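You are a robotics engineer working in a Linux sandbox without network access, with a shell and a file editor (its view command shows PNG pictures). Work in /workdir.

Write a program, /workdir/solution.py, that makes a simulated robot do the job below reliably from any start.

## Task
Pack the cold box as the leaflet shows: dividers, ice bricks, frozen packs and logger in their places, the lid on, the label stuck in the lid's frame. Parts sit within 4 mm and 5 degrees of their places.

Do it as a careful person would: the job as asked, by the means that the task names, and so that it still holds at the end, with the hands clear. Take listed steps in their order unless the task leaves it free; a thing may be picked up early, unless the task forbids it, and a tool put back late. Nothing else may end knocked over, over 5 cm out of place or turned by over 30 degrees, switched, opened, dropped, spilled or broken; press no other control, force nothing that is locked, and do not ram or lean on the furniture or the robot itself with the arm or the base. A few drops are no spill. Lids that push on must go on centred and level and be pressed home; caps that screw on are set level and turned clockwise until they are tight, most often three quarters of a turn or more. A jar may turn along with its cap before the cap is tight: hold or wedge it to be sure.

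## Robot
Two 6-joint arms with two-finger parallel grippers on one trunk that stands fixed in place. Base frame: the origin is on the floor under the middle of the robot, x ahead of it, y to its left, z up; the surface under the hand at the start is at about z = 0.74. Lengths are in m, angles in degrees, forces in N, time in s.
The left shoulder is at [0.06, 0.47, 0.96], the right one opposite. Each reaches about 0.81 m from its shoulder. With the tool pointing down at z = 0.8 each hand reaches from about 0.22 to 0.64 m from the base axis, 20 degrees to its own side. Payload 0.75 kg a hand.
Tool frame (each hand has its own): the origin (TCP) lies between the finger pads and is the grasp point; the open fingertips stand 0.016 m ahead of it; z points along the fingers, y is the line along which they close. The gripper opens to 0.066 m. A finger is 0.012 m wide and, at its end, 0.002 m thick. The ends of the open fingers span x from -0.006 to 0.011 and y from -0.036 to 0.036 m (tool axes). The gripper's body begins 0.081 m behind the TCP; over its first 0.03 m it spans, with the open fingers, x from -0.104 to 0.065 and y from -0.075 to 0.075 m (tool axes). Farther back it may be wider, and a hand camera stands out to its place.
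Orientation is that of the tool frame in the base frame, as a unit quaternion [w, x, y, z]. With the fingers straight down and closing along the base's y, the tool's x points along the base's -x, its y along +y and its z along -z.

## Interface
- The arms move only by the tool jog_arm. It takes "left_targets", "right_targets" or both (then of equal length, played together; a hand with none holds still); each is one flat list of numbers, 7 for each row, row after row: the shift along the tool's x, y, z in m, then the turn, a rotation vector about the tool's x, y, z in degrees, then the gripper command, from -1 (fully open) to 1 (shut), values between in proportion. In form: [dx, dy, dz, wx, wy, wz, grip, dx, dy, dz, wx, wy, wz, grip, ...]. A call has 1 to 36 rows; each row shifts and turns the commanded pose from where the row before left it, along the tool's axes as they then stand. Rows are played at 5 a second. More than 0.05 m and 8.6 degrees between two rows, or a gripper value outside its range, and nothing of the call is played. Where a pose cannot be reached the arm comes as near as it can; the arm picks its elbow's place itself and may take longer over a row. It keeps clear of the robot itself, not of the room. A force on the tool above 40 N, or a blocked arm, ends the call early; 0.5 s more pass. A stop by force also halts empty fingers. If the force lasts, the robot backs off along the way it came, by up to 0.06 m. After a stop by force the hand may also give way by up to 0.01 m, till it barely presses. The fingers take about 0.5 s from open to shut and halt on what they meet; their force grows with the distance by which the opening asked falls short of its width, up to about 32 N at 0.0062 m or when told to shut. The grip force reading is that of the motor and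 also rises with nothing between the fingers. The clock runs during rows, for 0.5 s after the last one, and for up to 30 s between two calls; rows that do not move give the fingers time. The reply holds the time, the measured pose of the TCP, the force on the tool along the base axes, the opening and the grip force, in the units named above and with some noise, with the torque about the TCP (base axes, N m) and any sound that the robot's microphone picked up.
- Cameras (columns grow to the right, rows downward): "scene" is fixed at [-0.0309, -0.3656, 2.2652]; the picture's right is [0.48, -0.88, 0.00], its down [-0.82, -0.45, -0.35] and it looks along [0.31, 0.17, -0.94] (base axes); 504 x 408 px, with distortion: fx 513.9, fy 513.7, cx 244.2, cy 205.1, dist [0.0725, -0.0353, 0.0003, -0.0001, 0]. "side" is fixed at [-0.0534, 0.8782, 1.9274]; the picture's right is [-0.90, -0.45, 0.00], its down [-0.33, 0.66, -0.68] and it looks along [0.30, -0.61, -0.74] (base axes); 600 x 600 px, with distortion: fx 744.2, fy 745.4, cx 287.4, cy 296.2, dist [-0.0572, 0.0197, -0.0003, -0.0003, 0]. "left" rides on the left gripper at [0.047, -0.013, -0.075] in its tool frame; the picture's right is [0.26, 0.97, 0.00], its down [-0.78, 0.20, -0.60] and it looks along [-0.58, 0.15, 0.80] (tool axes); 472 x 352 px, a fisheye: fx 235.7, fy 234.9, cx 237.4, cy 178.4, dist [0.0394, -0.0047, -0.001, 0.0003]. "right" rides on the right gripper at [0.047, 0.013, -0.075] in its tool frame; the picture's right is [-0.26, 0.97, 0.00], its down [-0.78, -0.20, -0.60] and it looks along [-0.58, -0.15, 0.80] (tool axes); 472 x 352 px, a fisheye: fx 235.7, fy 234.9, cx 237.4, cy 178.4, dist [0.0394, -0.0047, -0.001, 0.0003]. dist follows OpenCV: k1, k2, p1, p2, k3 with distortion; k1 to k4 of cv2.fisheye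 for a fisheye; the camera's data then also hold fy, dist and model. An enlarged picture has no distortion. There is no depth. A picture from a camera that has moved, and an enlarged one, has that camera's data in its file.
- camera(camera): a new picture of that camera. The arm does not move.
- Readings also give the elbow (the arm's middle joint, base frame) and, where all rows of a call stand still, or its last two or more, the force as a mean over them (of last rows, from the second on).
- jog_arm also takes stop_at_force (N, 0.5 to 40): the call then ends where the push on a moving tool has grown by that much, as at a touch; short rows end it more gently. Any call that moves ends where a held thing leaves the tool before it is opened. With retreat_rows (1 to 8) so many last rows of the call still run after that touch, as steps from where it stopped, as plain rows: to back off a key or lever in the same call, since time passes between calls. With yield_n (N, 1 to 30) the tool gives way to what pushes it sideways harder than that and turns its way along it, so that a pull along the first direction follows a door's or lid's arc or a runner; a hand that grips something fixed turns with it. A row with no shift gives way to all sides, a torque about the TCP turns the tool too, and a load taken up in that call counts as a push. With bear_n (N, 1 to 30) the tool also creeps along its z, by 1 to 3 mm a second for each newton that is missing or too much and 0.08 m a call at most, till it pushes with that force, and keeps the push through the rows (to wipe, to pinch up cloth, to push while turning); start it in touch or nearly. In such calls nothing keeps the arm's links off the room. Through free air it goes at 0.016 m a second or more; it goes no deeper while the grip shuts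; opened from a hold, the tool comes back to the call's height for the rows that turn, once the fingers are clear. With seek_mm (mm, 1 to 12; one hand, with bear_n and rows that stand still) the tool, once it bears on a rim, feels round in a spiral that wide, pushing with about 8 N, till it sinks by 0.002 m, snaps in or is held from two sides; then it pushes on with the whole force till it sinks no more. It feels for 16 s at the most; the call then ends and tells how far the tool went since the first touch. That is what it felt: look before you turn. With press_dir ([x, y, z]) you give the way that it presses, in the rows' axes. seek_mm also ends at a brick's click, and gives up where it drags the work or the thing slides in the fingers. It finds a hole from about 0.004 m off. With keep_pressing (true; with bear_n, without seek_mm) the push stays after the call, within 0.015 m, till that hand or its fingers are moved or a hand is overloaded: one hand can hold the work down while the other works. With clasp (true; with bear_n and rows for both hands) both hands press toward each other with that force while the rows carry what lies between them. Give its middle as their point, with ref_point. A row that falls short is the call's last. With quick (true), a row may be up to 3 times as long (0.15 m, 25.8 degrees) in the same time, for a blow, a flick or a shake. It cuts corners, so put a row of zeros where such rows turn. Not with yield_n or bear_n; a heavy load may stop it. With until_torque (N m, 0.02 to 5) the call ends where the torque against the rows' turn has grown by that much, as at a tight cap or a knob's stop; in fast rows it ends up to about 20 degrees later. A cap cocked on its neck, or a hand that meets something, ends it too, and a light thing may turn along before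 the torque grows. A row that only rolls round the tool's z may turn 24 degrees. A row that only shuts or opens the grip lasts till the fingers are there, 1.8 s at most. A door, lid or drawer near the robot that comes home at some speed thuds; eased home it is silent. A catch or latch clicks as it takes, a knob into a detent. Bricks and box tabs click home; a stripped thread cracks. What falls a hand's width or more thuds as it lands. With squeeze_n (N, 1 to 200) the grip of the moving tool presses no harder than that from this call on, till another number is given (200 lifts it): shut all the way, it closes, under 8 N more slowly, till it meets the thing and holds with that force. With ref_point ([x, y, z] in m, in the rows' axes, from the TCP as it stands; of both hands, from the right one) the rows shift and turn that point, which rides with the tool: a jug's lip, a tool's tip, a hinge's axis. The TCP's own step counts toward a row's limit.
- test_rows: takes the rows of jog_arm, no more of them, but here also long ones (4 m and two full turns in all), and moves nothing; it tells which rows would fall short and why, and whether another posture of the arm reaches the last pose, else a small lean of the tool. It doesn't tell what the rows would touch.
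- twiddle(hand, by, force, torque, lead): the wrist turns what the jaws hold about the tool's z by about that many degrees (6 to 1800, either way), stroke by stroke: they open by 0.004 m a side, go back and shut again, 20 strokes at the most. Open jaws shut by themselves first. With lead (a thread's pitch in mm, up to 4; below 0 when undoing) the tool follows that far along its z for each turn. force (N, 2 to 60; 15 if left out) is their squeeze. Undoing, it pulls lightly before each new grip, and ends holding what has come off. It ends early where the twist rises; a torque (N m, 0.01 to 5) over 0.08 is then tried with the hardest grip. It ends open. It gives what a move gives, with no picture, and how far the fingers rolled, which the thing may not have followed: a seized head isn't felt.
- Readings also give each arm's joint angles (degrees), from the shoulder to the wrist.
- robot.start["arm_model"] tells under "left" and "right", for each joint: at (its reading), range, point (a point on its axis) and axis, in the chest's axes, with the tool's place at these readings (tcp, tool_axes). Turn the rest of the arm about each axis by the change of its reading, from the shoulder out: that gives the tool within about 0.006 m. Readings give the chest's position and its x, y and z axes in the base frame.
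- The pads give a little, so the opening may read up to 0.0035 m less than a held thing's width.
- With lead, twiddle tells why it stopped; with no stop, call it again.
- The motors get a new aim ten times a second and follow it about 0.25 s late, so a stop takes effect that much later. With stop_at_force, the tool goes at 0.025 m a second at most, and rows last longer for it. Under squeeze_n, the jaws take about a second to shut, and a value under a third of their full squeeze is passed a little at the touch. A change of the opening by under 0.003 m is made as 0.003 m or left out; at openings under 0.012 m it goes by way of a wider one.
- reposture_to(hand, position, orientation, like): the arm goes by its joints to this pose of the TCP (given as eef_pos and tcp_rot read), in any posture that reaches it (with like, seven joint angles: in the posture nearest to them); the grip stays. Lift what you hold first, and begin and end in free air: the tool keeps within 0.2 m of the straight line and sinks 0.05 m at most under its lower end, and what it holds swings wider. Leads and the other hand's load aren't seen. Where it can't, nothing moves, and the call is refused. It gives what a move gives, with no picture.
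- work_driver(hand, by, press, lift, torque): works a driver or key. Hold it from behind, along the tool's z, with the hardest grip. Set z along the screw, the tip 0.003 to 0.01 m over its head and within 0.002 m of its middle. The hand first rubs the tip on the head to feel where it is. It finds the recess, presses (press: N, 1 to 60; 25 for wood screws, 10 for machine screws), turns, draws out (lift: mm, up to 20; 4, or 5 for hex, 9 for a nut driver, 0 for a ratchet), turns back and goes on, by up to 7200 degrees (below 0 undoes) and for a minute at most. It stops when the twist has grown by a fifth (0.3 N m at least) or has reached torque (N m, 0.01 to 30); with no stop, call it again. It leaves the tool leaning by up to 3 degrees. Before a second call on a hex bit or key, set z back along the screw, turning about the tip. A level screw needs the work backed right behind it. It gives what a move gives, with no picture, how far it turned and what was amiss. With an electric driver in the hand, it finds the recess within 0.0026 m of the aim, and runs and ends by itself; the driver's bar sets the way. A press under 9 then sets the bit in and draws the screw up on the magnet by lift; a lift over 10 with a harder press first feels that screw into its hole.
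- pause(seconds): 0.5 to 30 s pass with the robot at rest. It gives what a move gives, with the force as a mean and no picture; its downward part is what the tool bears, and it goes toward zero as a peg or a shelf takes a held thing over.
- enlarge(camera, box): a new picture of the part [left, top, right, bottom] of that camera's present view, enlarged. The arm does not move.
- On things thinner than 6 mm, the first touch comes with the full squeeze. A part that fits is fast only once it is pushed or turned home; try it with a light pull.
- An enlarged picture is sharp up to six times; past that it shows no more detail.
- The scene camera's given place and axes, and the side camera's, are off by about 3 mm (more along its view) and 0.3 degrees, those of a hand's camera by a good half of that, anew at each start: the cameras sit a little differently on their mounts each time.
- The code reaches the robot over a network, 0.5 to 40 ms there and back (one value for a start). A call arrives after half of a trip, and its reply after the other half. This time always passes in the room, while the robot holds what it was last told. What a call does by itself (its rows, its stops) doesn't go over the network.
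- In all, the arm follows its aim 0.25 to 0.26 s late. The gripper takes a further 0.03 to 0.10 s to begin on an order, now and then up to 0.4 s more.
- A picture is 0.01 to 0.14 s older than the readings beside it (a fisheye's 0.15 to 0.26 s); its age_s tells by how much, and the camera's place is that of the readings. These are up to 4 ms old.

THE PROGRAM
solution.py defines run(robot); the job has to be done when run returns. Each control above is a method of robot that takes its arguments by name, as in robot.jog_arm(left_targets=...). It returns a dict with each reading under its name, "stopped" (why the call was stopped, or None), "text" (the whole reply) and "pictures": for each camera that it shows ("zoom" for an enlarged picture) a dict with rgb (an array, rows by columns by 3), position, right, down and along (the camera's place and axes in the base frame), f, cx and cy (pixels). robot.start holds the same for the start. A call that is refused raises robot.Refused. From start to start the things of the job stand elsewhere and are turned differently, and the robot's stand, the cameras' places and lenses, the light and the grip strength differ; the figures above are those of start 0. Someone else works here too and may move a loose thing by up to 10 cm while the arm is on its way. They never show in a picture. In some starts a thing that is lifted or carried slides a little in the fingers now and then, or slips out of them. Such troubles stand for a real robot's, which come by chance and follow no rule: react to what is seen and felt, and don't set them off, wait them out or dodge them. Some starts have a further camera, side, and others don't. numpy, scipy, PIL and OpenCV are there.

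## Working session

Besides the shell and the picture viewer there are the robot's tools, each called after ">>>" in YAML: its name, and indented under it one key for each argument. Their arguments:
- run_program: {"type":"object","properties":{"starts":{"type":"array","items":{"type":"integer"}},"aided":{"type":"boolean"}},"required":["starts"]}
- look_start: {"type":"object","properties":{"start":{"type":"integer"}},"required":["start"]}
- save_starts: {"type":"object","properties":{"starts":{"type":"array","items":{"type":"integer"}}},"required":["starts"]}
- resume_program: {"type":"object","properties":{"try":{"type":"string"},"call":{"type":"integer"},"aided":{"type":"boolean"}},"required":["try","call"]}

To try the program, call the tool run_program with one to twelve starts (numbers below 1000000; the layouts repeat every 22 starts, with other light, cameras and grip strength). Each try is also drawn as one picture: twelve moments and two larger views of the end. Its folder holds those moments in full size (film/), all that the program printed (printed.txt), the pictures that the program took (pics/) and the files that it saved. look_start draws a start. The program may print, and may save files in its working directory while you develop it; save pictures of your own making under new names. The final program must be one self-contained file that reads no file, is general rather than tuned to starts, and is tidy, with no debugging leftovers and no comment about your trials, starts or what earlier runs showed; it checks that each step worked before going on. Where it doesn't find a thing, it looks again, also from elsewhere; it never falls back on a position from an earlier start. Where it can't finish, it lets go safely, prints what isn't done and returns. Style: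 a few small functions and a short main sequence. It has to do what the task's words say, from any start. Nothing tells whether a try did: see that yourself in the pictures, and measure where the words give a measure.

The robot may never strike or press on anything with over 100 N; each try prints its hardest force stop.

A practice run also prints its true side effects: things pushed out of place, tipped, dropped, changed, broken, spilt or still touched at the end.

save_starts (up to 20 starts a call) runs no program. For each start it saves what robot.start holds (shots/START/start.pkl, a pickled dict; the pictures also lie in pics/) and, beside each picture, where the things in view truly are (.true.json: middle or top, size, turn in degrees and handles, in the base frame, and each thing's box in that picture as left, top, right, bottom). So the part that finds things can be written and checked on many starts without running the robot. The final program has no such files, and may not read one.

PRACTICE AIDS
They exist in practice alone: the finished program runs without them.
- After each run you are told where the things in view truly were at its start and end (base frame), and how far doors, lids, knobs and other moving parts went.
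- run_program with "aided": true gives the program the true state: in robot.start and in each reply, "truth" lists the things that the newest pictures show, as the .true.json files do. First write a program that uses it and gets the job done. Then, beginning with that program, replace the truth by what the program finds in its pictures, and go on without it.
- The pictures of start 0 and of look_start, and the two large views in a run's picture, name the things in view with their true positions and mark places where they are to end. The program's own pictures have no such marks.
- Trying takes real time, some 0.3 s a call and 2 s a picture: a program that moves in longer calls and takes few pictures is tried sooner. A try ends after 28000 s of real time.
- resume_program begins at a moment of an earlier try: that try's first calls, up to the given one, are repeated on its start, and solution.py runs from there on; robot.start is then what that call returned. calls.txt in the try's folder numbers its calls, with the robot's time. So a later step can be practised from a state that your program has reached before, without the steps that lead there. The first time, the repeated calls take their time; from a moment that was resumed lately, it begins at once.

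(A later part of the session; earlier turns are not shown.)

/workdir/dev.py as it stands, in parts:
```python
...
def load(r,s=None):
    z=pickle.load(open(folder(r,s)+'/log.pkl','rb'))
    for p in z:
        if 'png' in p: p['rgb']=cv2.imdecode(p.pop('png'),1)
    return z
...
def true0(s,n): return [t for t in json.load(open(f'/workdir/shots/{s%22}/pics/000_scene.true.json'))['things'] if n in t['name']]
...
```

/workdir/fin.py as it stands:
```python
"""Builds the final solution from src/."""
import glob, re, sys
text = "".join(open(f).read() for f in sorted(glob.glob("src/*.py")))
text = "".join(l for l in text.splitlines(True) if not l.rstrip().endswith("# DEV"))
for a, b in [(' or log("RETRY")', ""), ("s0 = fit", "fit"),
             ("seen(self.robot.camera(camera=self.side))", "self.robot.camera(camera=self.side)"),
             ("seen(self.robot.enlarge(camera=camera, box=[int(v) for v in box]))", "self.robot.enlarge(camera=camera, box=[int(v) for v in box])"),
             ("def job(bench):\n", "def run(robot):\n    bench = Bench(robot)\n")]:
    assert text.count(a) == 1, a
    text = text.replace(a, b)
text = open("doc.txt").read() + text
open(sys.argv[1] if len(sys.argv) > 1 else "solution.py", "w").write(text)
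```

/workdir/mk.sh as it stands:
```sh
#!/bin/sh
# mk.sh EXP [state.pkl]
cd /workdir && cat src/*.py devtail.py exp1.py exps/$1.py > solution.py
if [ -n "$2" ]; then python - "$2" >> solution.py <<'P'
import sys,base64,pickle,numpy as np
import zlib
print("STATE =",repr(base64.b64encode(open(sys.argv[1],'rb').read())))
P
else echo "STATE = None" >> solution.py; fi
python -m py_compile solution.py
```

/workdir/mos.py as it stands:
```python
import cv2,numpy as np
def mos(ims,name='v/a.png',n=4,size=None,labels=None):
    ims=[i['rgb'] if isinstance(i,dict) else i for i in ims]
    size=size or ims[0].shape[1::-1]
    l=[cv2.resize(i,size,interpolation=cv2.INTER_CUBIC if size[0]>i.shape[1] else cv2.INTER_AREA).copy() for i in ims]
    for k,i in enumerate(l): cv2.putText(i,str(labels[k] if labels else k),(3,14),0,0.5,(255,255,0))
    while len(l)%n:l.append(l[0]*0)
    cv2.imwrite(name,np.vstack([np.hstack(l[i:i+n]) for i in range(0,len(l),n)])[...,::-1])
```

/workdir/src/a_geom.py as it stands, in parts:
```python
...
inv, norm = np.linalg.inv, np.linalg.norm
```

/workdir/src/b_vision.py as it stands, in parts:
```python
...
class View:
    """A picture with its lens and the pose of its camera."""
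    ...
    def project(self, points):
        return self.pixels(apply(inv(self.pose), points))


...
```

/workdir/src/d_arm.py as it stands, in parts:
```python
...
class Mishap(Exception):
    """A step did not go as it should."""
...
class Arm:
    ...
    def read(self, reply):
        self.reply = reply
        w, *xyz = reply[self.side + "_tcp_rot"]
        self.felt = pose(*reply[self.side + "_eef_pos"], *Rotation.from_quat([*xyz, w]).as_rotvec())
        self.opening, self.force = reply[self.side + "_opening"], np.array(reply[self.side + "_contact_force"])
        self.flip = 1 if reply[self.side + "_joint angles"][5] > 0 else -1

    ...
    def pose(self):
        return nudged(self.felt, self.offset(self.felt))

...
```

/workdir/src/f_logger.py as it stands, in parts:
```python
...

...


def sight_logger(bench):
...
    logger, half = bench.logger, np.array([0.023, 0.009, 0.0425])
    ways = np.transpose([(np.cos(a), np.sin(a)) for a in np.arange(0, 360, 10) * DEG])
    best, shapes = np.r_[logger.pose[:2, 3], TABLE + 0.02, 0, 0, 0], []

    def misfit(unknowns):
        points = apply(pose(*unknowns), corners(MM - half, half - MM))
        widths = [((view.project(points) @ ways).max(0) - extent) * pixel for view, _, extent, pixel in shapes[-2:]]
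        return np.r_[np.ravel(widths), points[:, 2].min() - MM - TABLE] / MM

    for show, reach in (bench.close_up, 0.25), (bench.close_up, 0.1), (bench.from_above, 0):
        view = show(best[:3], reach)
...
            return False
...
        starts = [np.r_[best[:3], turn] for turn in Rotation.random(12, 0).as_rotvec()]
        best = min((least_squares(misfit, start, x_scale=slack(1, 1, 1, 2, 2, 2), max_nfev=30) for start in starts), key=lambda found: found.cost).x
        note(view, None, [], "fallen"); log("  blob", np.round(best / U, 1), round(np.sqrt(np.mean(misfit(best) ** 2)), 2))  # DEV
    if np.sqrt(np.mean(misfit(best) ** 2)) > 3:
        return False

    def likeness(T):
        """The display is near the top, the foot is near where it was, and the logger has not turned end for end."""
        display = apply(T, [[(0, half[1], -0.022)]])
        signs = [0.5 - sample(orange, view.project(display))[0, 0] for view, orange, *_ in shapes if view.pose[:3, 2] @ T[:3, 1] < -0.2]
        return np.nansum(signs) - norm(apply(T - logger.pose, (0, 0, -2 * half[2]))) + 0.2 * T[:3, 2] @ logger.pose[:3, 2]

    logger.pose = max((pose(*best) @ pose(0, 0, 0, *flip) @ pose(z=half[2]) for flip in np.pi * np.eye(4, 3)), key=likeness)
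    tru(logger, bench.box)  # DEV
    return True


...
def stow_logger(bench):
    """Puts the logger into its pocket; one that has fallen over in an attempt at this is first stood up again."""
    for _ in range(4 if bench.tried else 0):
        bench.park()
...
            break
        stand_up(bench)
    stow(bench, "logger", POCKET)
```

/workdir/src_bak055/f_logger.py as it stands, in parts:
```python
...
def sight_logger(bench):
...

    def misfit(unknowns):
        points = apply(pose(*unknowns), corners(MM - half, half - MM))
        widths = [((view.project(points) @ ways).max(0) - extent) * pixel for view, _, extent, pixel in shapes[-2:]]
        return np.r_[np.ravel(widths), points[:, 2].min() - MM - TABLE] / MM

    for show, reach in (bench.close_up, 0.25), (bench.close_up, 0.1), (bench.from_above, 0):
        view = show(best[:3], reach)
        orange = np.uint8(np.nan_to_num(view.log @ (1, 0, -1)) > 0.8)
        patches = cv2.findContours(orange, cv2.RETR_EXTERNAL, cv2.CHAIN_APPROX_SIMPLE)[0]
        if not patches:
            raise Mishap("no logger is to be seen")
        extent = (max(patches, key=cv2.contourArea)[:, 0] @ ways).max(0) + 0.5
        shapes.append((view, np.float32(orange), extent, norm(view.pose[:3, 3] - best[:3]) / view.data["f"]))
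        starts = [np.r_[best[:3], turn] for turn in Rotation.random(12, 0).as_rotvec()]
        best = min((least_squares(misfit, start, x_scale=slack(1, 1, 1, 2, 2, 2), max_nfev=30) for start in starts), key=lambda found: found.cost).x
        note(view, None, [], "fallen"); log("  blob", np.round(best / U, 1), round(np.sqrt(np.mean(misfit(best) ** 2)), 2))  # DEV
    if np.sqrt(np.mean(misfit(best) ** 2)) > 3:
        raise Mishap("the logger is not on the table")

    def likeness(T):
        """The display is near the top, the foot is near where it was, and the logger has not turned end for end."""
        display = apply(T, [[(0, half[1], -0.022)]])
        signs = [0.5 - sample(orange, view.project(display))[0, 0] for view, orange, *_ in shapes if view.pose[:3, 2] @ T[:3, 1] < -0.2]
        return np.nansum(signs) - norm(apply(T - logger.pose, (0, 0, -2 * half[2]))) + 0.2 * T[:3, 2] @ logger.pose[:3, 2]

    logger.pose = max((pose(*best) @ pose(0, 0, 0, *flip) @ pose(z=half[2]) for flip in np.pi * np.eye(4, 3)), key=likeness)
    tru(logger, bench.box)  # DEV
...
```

```bash
cd /workdir && python - <<'E'
p='src/f_logger.py'; s=open(p).read()
if 'def orange_patch' not in s:
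    s=s.replace('''def sight_logger(bench):
    """Finds from its orange silhouette in two pictures how the logger stands or lies."""
''','''def orange_patch(view):
    """The mask of what is clearly orange, and the pixels of the largest such patch with its paler faces."""
    warmth = np.nan_to_num(view.log @ (1, 0, -1))
    patches = cv2.connectedComponents(np.uint8(warmth > min(np.median(warmth) + 0.28, 0.8)))[1]
    orange = warmth > 0.8
    return orange, np.argwhere(patches == np.bincount(patches[orange], minlength=1).argmax())[:, ::-1]


def sight_logger(bench):
    """Finds from its silhouette in two pictures how the logger stands or lies on the table; tells whether it could."""
''')
    s=s.replace('''        orange = np.uint8(np.nan_to_num(view.log @ (1, 0, -1)) > 0.8)
        patches = cv2.findContours(orange, cv2.RETR_EXTERNAL, cv2.CHAIN_APPROX_SIMPLE)[0]
        if not patches:
            raise Mishap("no logger is to be seen")
        extent = (max(patches, key=cv2.contourArea)[:, 0] @ ways).max(0) + 0.5
        shapes.append((view, np.float32(orange), extent, norm(view.pose[:3, 3] - best[:3]) / view.data["f"]))
''','''        orange, patch = orange_patch(view)
        if not orange.any():
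            return False
        shapes.append((view, np.float32(orange), (patch @ ways).max(0), norm(view.pose[:3, 3] - best[:3]) / view.data["f"]))
''')
    s=s.replace('''        raise Mishap("the logger is not on the table")
''','''        return False
''')
    s=s.replace('''    tru(logger, bench.box)  # DEV
''','''    tru(logger, bench.box)  # DEV
    return True
''')
    s=s.replace('''        sight_logger(bench)
        if abs(bench.logger.pose[2, 2]) > 0.98:
''','''        if not sight_logger(bench) or abs(bench.logger.pose[2, 2]) > 0.98:
''')
    open(p,'w').write(s)
E
sed -n 1,50p src/f_logger.py; tail -12 src/f_logger.py
python - <<'E'
from dev import *
z=load(53,80)
for p in z:
    if p['tag'].startswith('lid') and p['truth']:
        for t in p['truth']:
            if 'pack' in t['name']: print({k:v for k,v in t.items() if k!='box'})
        break
for t in true0(0,'pack'): print(t)
E
```

```text
# ---------------------------------------------------------------- a logger that has fallen over

def orange_patch(view):
    """The mask of what is clearly orange, and the pixels of the largest such patch with its paler faces."""
    warmth = np.nan_to_num(view.log @ (1, 0, -1))
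    patches = cv2.connectedComponents(np.uint8(warmth > min(np.median(warmth) + 0.28, 0.8)))[1]
    orange = warmth > 0.8
    return orange, np.argwhere(patches == np.bincount(patches[orange], minlength=1).argmax())[:, ::-1]


def sight_logger(bench):
    """Finds from its silhouette in two pictures how the logger stands or lies on the table; tells whether it could."""
    logger, half = bench.logger, np.array([0.023, 0.009, 0.0425])
    ways = np.transpose([(np.cos(a), np.sin(a)) for a in np.arange(0, 360, 10) * DEG])
    best, shapes = np.r_[logger.pose[:2, 3], TABLE + 0.02, 0, 0, 0], []

    def misfit(unknowns):
        points = apply(pose(*unknowns), corners(MM - half, half - MM))
        widths = [((view.project(points) @ ways).max(0) - extent) * pixel for view, _, extent, pixel in shapes[-2:]]
        return np.r_[np.ravel(widths), points[:, 2].min() - MM - TABLE] / MM

    for show, reach in (bench.close_up, 0.25), (bench.close_up, 0.1), (bench.from_above, 0):
        view = show(best[:3], reach)
        orange, patch = orange_patch(view)
        if not orange.any():
            return False
        shapes.append((view, np.float32(orange), (patch @ ways).max(0), norm(view.pose[:3, 3] - best[:3]) / view.data["f"]))
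        starts = [np.r_[best[:3], turn] for turn in Rotation.random(12, 0).as_rotvec()]
        best = min((least_squares(misfit, start, x_scale=slack(1, 1, 1, 2, 2, 2), max_nfev=30) for start in starts), key=lambda found: found.cost).x
        note(view, None, [], "fallen"); log("  blob", np.round(best / U, 1), round(np.sqrt(np.mean(misfit(best) ** 2)), 2))  # DEV
    if np.sqrt(np.mean(misfit(best) ** 2)) > 3:
        return False

    def likeness(T):
        """The display is near the top, the foot is near where it was, and the logger has not turned end for end."""
        display = apply(T, [[(0, half[1], -0.022)]])
        signs = [0.5 - sample(orange, view.project(display))[0, 0] for view, orange, *_ in shapes if view.pose[:3, 2] @ T[:3, 1] < -0.2]
        return np.nansum(signs) - norm(apply(T - logger.pose, (0, 0, -2 * half[2]))) + 0.2 * T[:3, 2] @ logger.pose[:3, 2]

    logger.pose = max((pose(*best) @ pose(0, 0, 0, *flip) @ pose(z=half[2]) for flip in np.pi * np.eye(4, 3)), key=likeness)
    tru(logger, bench.box)  # DEV
    return True


def stand_up(bench):
    """Takes the fallen logger lightly by its top, turns it upright in the fingers against the box's wall and sets it
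    down; one that lies badly for this is only drawn nearer."""
    log("EVENT stand up")  # DEV
    arm.grip(width + 0.012)
    arm.let_go()


def stow_logger(bench):
    """Puts the logger into its pocket; one that has fallen over in an attempt at this is first stood up again."""
    for _ in range(4 if bench.tried else 0):
        bench.park()
        if not sight_logger(bench) or abs(bench.logger.pose[2, 2]) > 0.98:
            break
        stand_up(bench)
    stow(bench, "logger", POCKET)
{'name': 'frozen portion pack', 'centre': [0.408, 0.407, 0.808], 'size': [0.128, 0.15, 0.03], 'yaw': -82.0, 'tilt': 90, 'foot_top_z': [0.744, 0.872]}
{'name': 'frozen portion pack', 'centre': [0.413, 0.343, 0.808], 'size': [0.128, 0.15, 0.03], 'yaw': -82.0, 'tilt': 90, 'foot_top_z': [0.744, 0.872]}
{'name': 'frozen portion pack', 'centre': [0.418, 0.28, 0.808], 'size': [0.128, 0.15, 0.03], 'yaw': -82.0, 'tilt': 90, 'foot_top_z': [0.744, 0.872]}
{'name': 'frozen portion pack', 'centre': [0.423, 0.216, 0.808], 'size': [0.128, 0.15, 0.03], 'yaw': -82.0, 'tilt': 90, 'foot_top_z': [0.744, 0.872]}
{'name': 'frozen portion pack', 'centre': [0.345, 0.434, 0.808], 'size': [0.128, 0.15, 0.03], 'yaw': -69.0, 'tilt': 90, 'foot_top_z': [0.744, 0.872], 'box': [62, 129, 83, 185]}
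{'name': 'frozen portion pack', 'centre': [0.364, 0.373, 0.808], 'size': [0.128, 0.15, 0.03], 'yaw': -69.0, 'tilt': 90, 'foot_top_z': [0.744, 0.872], 'box': [82, 129, 103, 190]}
{'name': 'frozen portion pack', 'centre': [0.383, 0.311, 0.808], 'size': [0.128, 0.15, 0.03], 'yaw': -69.0, 'tilt': 90, 'foot_top_z': [0.744, 0.872], 'box': [103, 135, 121, 193]}
{'name': 'frozen portion pack', 'centre': [0.402, 0.25, 0.808], 'size': [0.128, 0.15, 0.03], 'yaw': -69.0, 'tilt': 90, 'foot_top_z': [0.744, 0.872], 'box': [124, 163, 140, 197]}
```

```bash
cd /workdir && grep -n -E "enlarge" runs/055_start110/calls.txt | tail -12 | head -4; ls runs/055_start110/pics | grep zoom | tail -12 | tr '\n' ' '; ls runs/055_start110/film; for s in 71 72 74 75 76 77 78 79 80 83; do grep -B3 "SEAT pack" runs/053_start$s/log.txt | grep TRUE | awk '{printf "%s%s%s %s %s %s%s | ", $2,$3,$4,$5,$6,$7,$8} END{print ""}'; done
```

```text
18:18 40.1 s enlarge
19:19 40.9 s enlarge
20:20 41.3 s enlarge
21:21 41.7 s enlarge
469_zoom.json 469_zoom.png 486_zoom.json 486_zoom.png 488_zoom.json 488_zoom.png 490_zoom.json 490_zoom.png 492_zoom.json 492_zoom.png 512_zoom.json 512_zoom.png 00_0s.png
01_38s.png
02_66s.png
03_112s.png
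04_160s.png
05_238s.png
06_299s.png
07_421s.png
08_592s.png
09_776s.png
10_862s.png
11_980s.png
[0.411,-0.065,0.827] -88.0 90 [0.763,0.891] | [0.412,-0.029,0.827] -86.0 90 [0.763,0.891] | [0.411,0.04,0.827] -88.0 90 [0.763,0.891] | [0.413,0.079,0.827] -87.0 90 [0.763,0.891] | 
[0.411,-0.068,0.827] -116.0 90 [0.763,0.891] | [0.41,-0.03,0.827] -90.0 90 [0.763,0.891] | [0.412,0.039,0.827] -90.0 90 [0.763,0.891] | [0.413,0.078,0.827] -89.0 90 [0.763,0.891] | 
[0.413,-0.067,0.827] -121.0 90 [0.763,0.891] | [0.412,-0.03,0.827] -122.0 90 [0.763,0.891] | [0.411,0.038,0.827] -98.0 90 [0.763,0.891] | [0.412,0.078,0.827] -89.0 90 [0.763,0.891] | 
[0.413,-0.066,0.827] -91.0 90 [0.763,0.891] | [0.411,-0.029,0.827] -89.0 90 [0.763,0.891] | [0.409,0.04,0.827] -89.0 90 [0.763,0.891] | [0.41,0.078,0.827] -89.0 90 [0.763,0.891] | 
[0.413,-0.068,0.827] -94.0 90 [0.763,0.891] | [0.41,-0.029,0.827] -88.0 90 [0.763,0.891] | [0.41,0.039,0.827] -87.0 90 [0.763,0.891] | [0.409,0.079,0.827] -86.0 90 [0.763,0.891] | 
[0.409,-0.067,0.827] -89.0 90 [0.763,0.891] | [0.411,-0.028,0.827] -89.0 90 [0.763,0.891] | [0.41,0.041,0.827] 84.0 90 [0.763,0.891] | [0.411,0.078,0.827] -87.0 90 [0.763,0.891] | 
[0.41,-0.069,0.827] -86.0 90 [0.763,0.891] | [0.411,-0.028,0.827] -86.0 90 [0.763,0.891] | [0.412,0.039,0.827] -81.0 90 [0.763,0.891] | [0.412,0.076,0.827] -84.0 90 [0.763,0.891] | 
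[0.413,-0.068,0.827] -88.0 90 [0.763,0.891] | [0.412,-0.028,0.827] -87.0 90 [0.763,0.891] | [0.409,0.041,0.827] 87.0 90 [0.763,0.891] | [0.409,0.079,0.827] -74.0 90 [0.763,0.891] | 
[0.41,-0.069,0.827] -91.0 90 [0.763,0.891] | [0.408,-0.028,0.827] -87.0 90 [0.763,0.891] | [0.408,0.041,0.827] 88.0 90 [0.763,0.891] | [0.411,0.078,0.827] -86.0 90 [0.763,0.891] | 
[0.413,-0.068,0.827] -102.0 90 [0.763,0.891] | [0.412,-0.03,0.827] -90.0 90 [0.763,0.891] | [0.412,0.038,0.827] -92.0 90 [0.763,0.891] | [0.412,0.077,0.827] -88.0 90 [0.763,0.891] | 
```

```bash
cd /workdir && python - <<'E'
from dev import *
d='runs/055_start110/pics/'
names=sorted(f[:-5] for f in os.listdir(d) if f.endswith('zoom.json')); print(names[-10:])
def pic(n):
    j=json.load(open(d+n+'.json')); j['rgb']=cv2.imread(d+n+'.png')[...,::-1].copy(); return j
ims=[]
for n in names[-8:-6]:
    v=View(pic(n)); 
    X,Y=np.meshgrid(np.arange(0.53,0.29,-0.0004),np.arange(0.16,-0.19,-0.0004),indexing='ij')
    P=np.stack([X,Y,np.full_like(X,0.888)],-1); g=v.project(P).astype(np.float32)
    ims.append(cv2.remap(v.data['rgb'],g[...,0],g[...,1],cv2.INTER_CUBIC))
cv2.imwrite('v/a.png',ims[0][...,::-1])
E
./mk.sh all2
```

```text
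['026_zoom', '027_zoom', '028_zoom', '030_zoom', '469_zoom', '486_zoom', '488_zoom', '490_zoom', '492_zoom', '512_zoom']
```

View /workdir/v/a.png

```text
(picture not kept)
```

```bash
cd /workdir && sed -n 375,425p runs/055_start110/calls.txt | awk '{printf "%s:%s:%s ", $1,$2,substr($4,1,3)}'; cat > solution.py <<'E'
def run(robot):
    d = robot.camera(camera="scene")
    p = d["pictures"]["scene"]
    import numpy as np
    v = np.array([0.411, -0.015, 0.89]) - p["position"]
    u, w = p["f"] * (v @ p["right"]) / (v @ p["along"]) + p["cx"], p["f"] * (v @ p["down"]) / (v @ p["along"]) + p["cy"]
    d = robot.enlarge(camera="scene", box=[int(u - 62), int(w - 50), int(u + 62), int(w + 50)])
    print([(t["centre"], t["yaw"]) for t in d["truth"] if "pack" in t["name"]])
E
```

```text
375:809.0:jog 376:809.0:cam 377:816.1:jog 378:816.1:cam 379:817.8:jog 380:819.3:jog 381:820.8:jog 382:822.8:jog 383:826.9:jog 384:828.2:jog 385:828.2:cam 386:828.8:cam 387:832.7:jog 388:840.4:jog 389:841.7:jog 390:843.3:jog 391:844.6:jog 392:844.6:cam 393:845.2:cam 394:857.0:jog 395:857.0:cam 396:858.5:jog 397:860.2:jog 398:861.7:jog 399:863.6:jog 400:867.7:jog 401:869.0:jog 402:869.0:cam 403:869.3:cam 404:871.0:jog 405:877.0:jog 406:878.5:jog 407:879.6:jog 408:881.1:jog 409:886.7:jog 410:886.7:cam 411:893.5:jog 412:896.4:jog 413:898.3:jog 414:901.4:jog 415:901.4:cam 416:901.6:cam 417:901.9:cam 418:902.1:enl 419:906.3:jog 420:908.9:rep 421:910.2:jog 422:913.3:jog 423:913.3:cam 424:914.8:jog 425:914.8:cam 
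```

View /workdir/runs/055_start110/film.png

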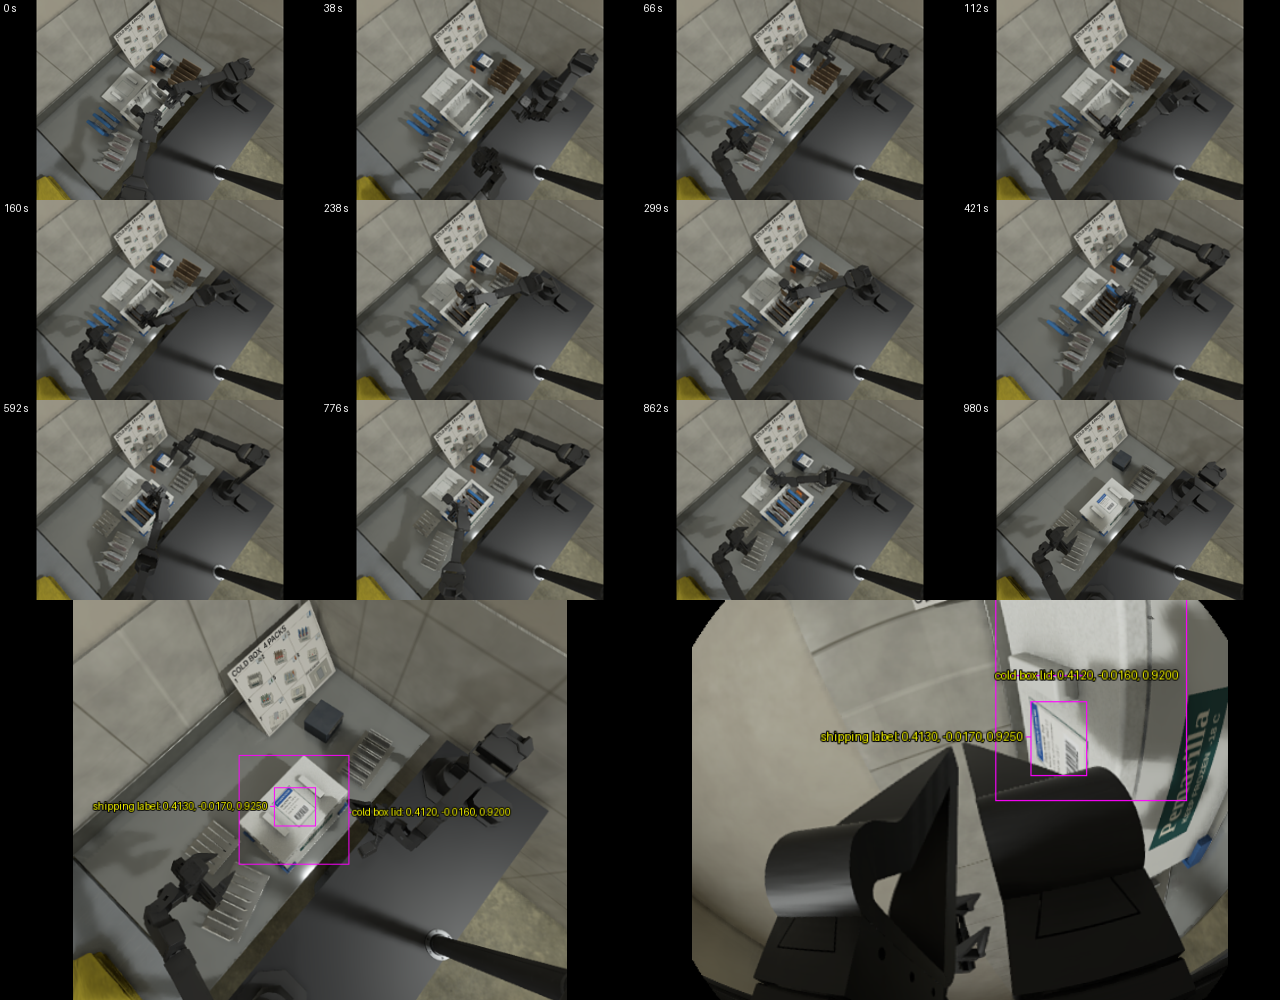

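>>> resume_program:
  try: "055_start110"
  call: 398
  aided: true

```text
start 110: the program ran to its end; ended at 862 s after 2 calls; force stops 0; side effects: cb lid is still touched; picture: runs/056_start110/film.png
truly, at the start (base frame, m): card divider middle [0.36, -0.284, 0.799], turned -84.0 degrees; card divider middle [0.364, -0.324, 0.799], turned -84.0 degrees; card divider middle [0.368, -0.364, 0.799], turned -84.0 degrees; card divider middle [0.373, -0.403, 0.799], turned -84.0 degrees; card divider middle [0.377, -0.443, 0.799], turned -84.0 degrees; card divider middle [0.381, -0.483, 0.799], turned -84.0 degrees; ice brick middle [0.571, 0.321, 0.805], turned -86.0 degrees; ice brick middle [0.575, 0.263, 0.805], turned -86.0 degrees; ice brick middle [0.579, 0.205, 0.805], turned -86.0 degrees; frozen portion pack middle [0.345, 0.434, 0.808], turned -69.0 degrees; frozen portion pack middle [0.364, 0.373, 0.808], turned -69.0 degrees; frozen portion pack middle [0.383, 0.311, 0.808], turned -69.0 degrees; frozen portion pack middle [0.402, 0.25, 0.808], turned -69.0 degrees; temperature logger middle [0.597, -0.278, 0.782], turned -83.0 degrees; cold box lid middle [0.655, -0.019, 0.765], turned -86.0 degrees; shipping label middle [0.566, -0.388, 0.815], turned -84.0 degrees
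truly, at the end (base frame, m): card divider middle [0.411, 0.095, 0.818], turned -90.0 degrees; card divider middle [0.411, 0.057, 0.818], turned -90.0 degrees; card divider middle [0.411, 0.019, 0.818], turned -90.0 degrees; card divider middle [0.411, -0.05, 0.818], turned -90.0 degrees; card divider middle [0.41, -0.087, 0.818], turned -90.0 degrees; card divider middle [0.41, -0.011, 0.818], turned -90.0 degrees; ice brick middle [0.412, 0.111, 0.824], turned -90.0 degrees; ice brick middle [0.408, -0.102, 0.824], turned -90.0 degrees; ice brick middle [0.412, 0.003, 0.824], turned -90.0 degrees; frozen portion pack middle [0.409, 0.078, 0.827], turned -86.0 degrees; frozen portion pack middle [0.411, 0.039, 0.827], turned -78.0 degrees; frozen portion pack middle [0.411, -0.03, 0.827], turned -78.0 degrees; frozen portion pack middle [0.409, -0.067, 0.827], turned -87.0 degrees; temperature logger middle [0.41, -0.134, 0.845], turned -90.0 degrees; cold box lid middle [0.656, -0.017, 0.765], turned -86.0 degrees; shipping label middle [0.566, -0.388, 0.815], turned -84.0 degrees
[([0.409, 0.078, 0.827], -86.0), ([0.411, 0.039, 0.827], -78.0), ([0.411, -0.03, 0.827], -78.0), ([0.409, -0.067, 0.827], -87.0)]
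```

```bash
cd /workdir && python fin.py && python - <<'E'
from dev import *
d='runs/056_start110/pics/'
n=sorted(f[:-5] for f in os.listdir(d) if f.endswith('zoom.json'))[-1]; print(n)
j=json.load(open(d+n+'.json')); j['rgb']=cv2.imread(d+n+'.png')[...,::-1].copy(); v=View(j)
X,Y=np.meshgrid(np.arange(0.53,0.29,-0.0004),np.arange(0.16,-0.19,-0.0004),indexing='ij')
P=np.stack([X,Y,np.full_like(X,0.888)],-1); g=v.project(P).astype(np.float32)
cv2.imwrite('v/a.png',cv2.remap(v.data['rgb'],g[...,0],g[...,1],cv2.INTER_CUBIC)[...,::-1])
E
```

```text
452_zoom
```

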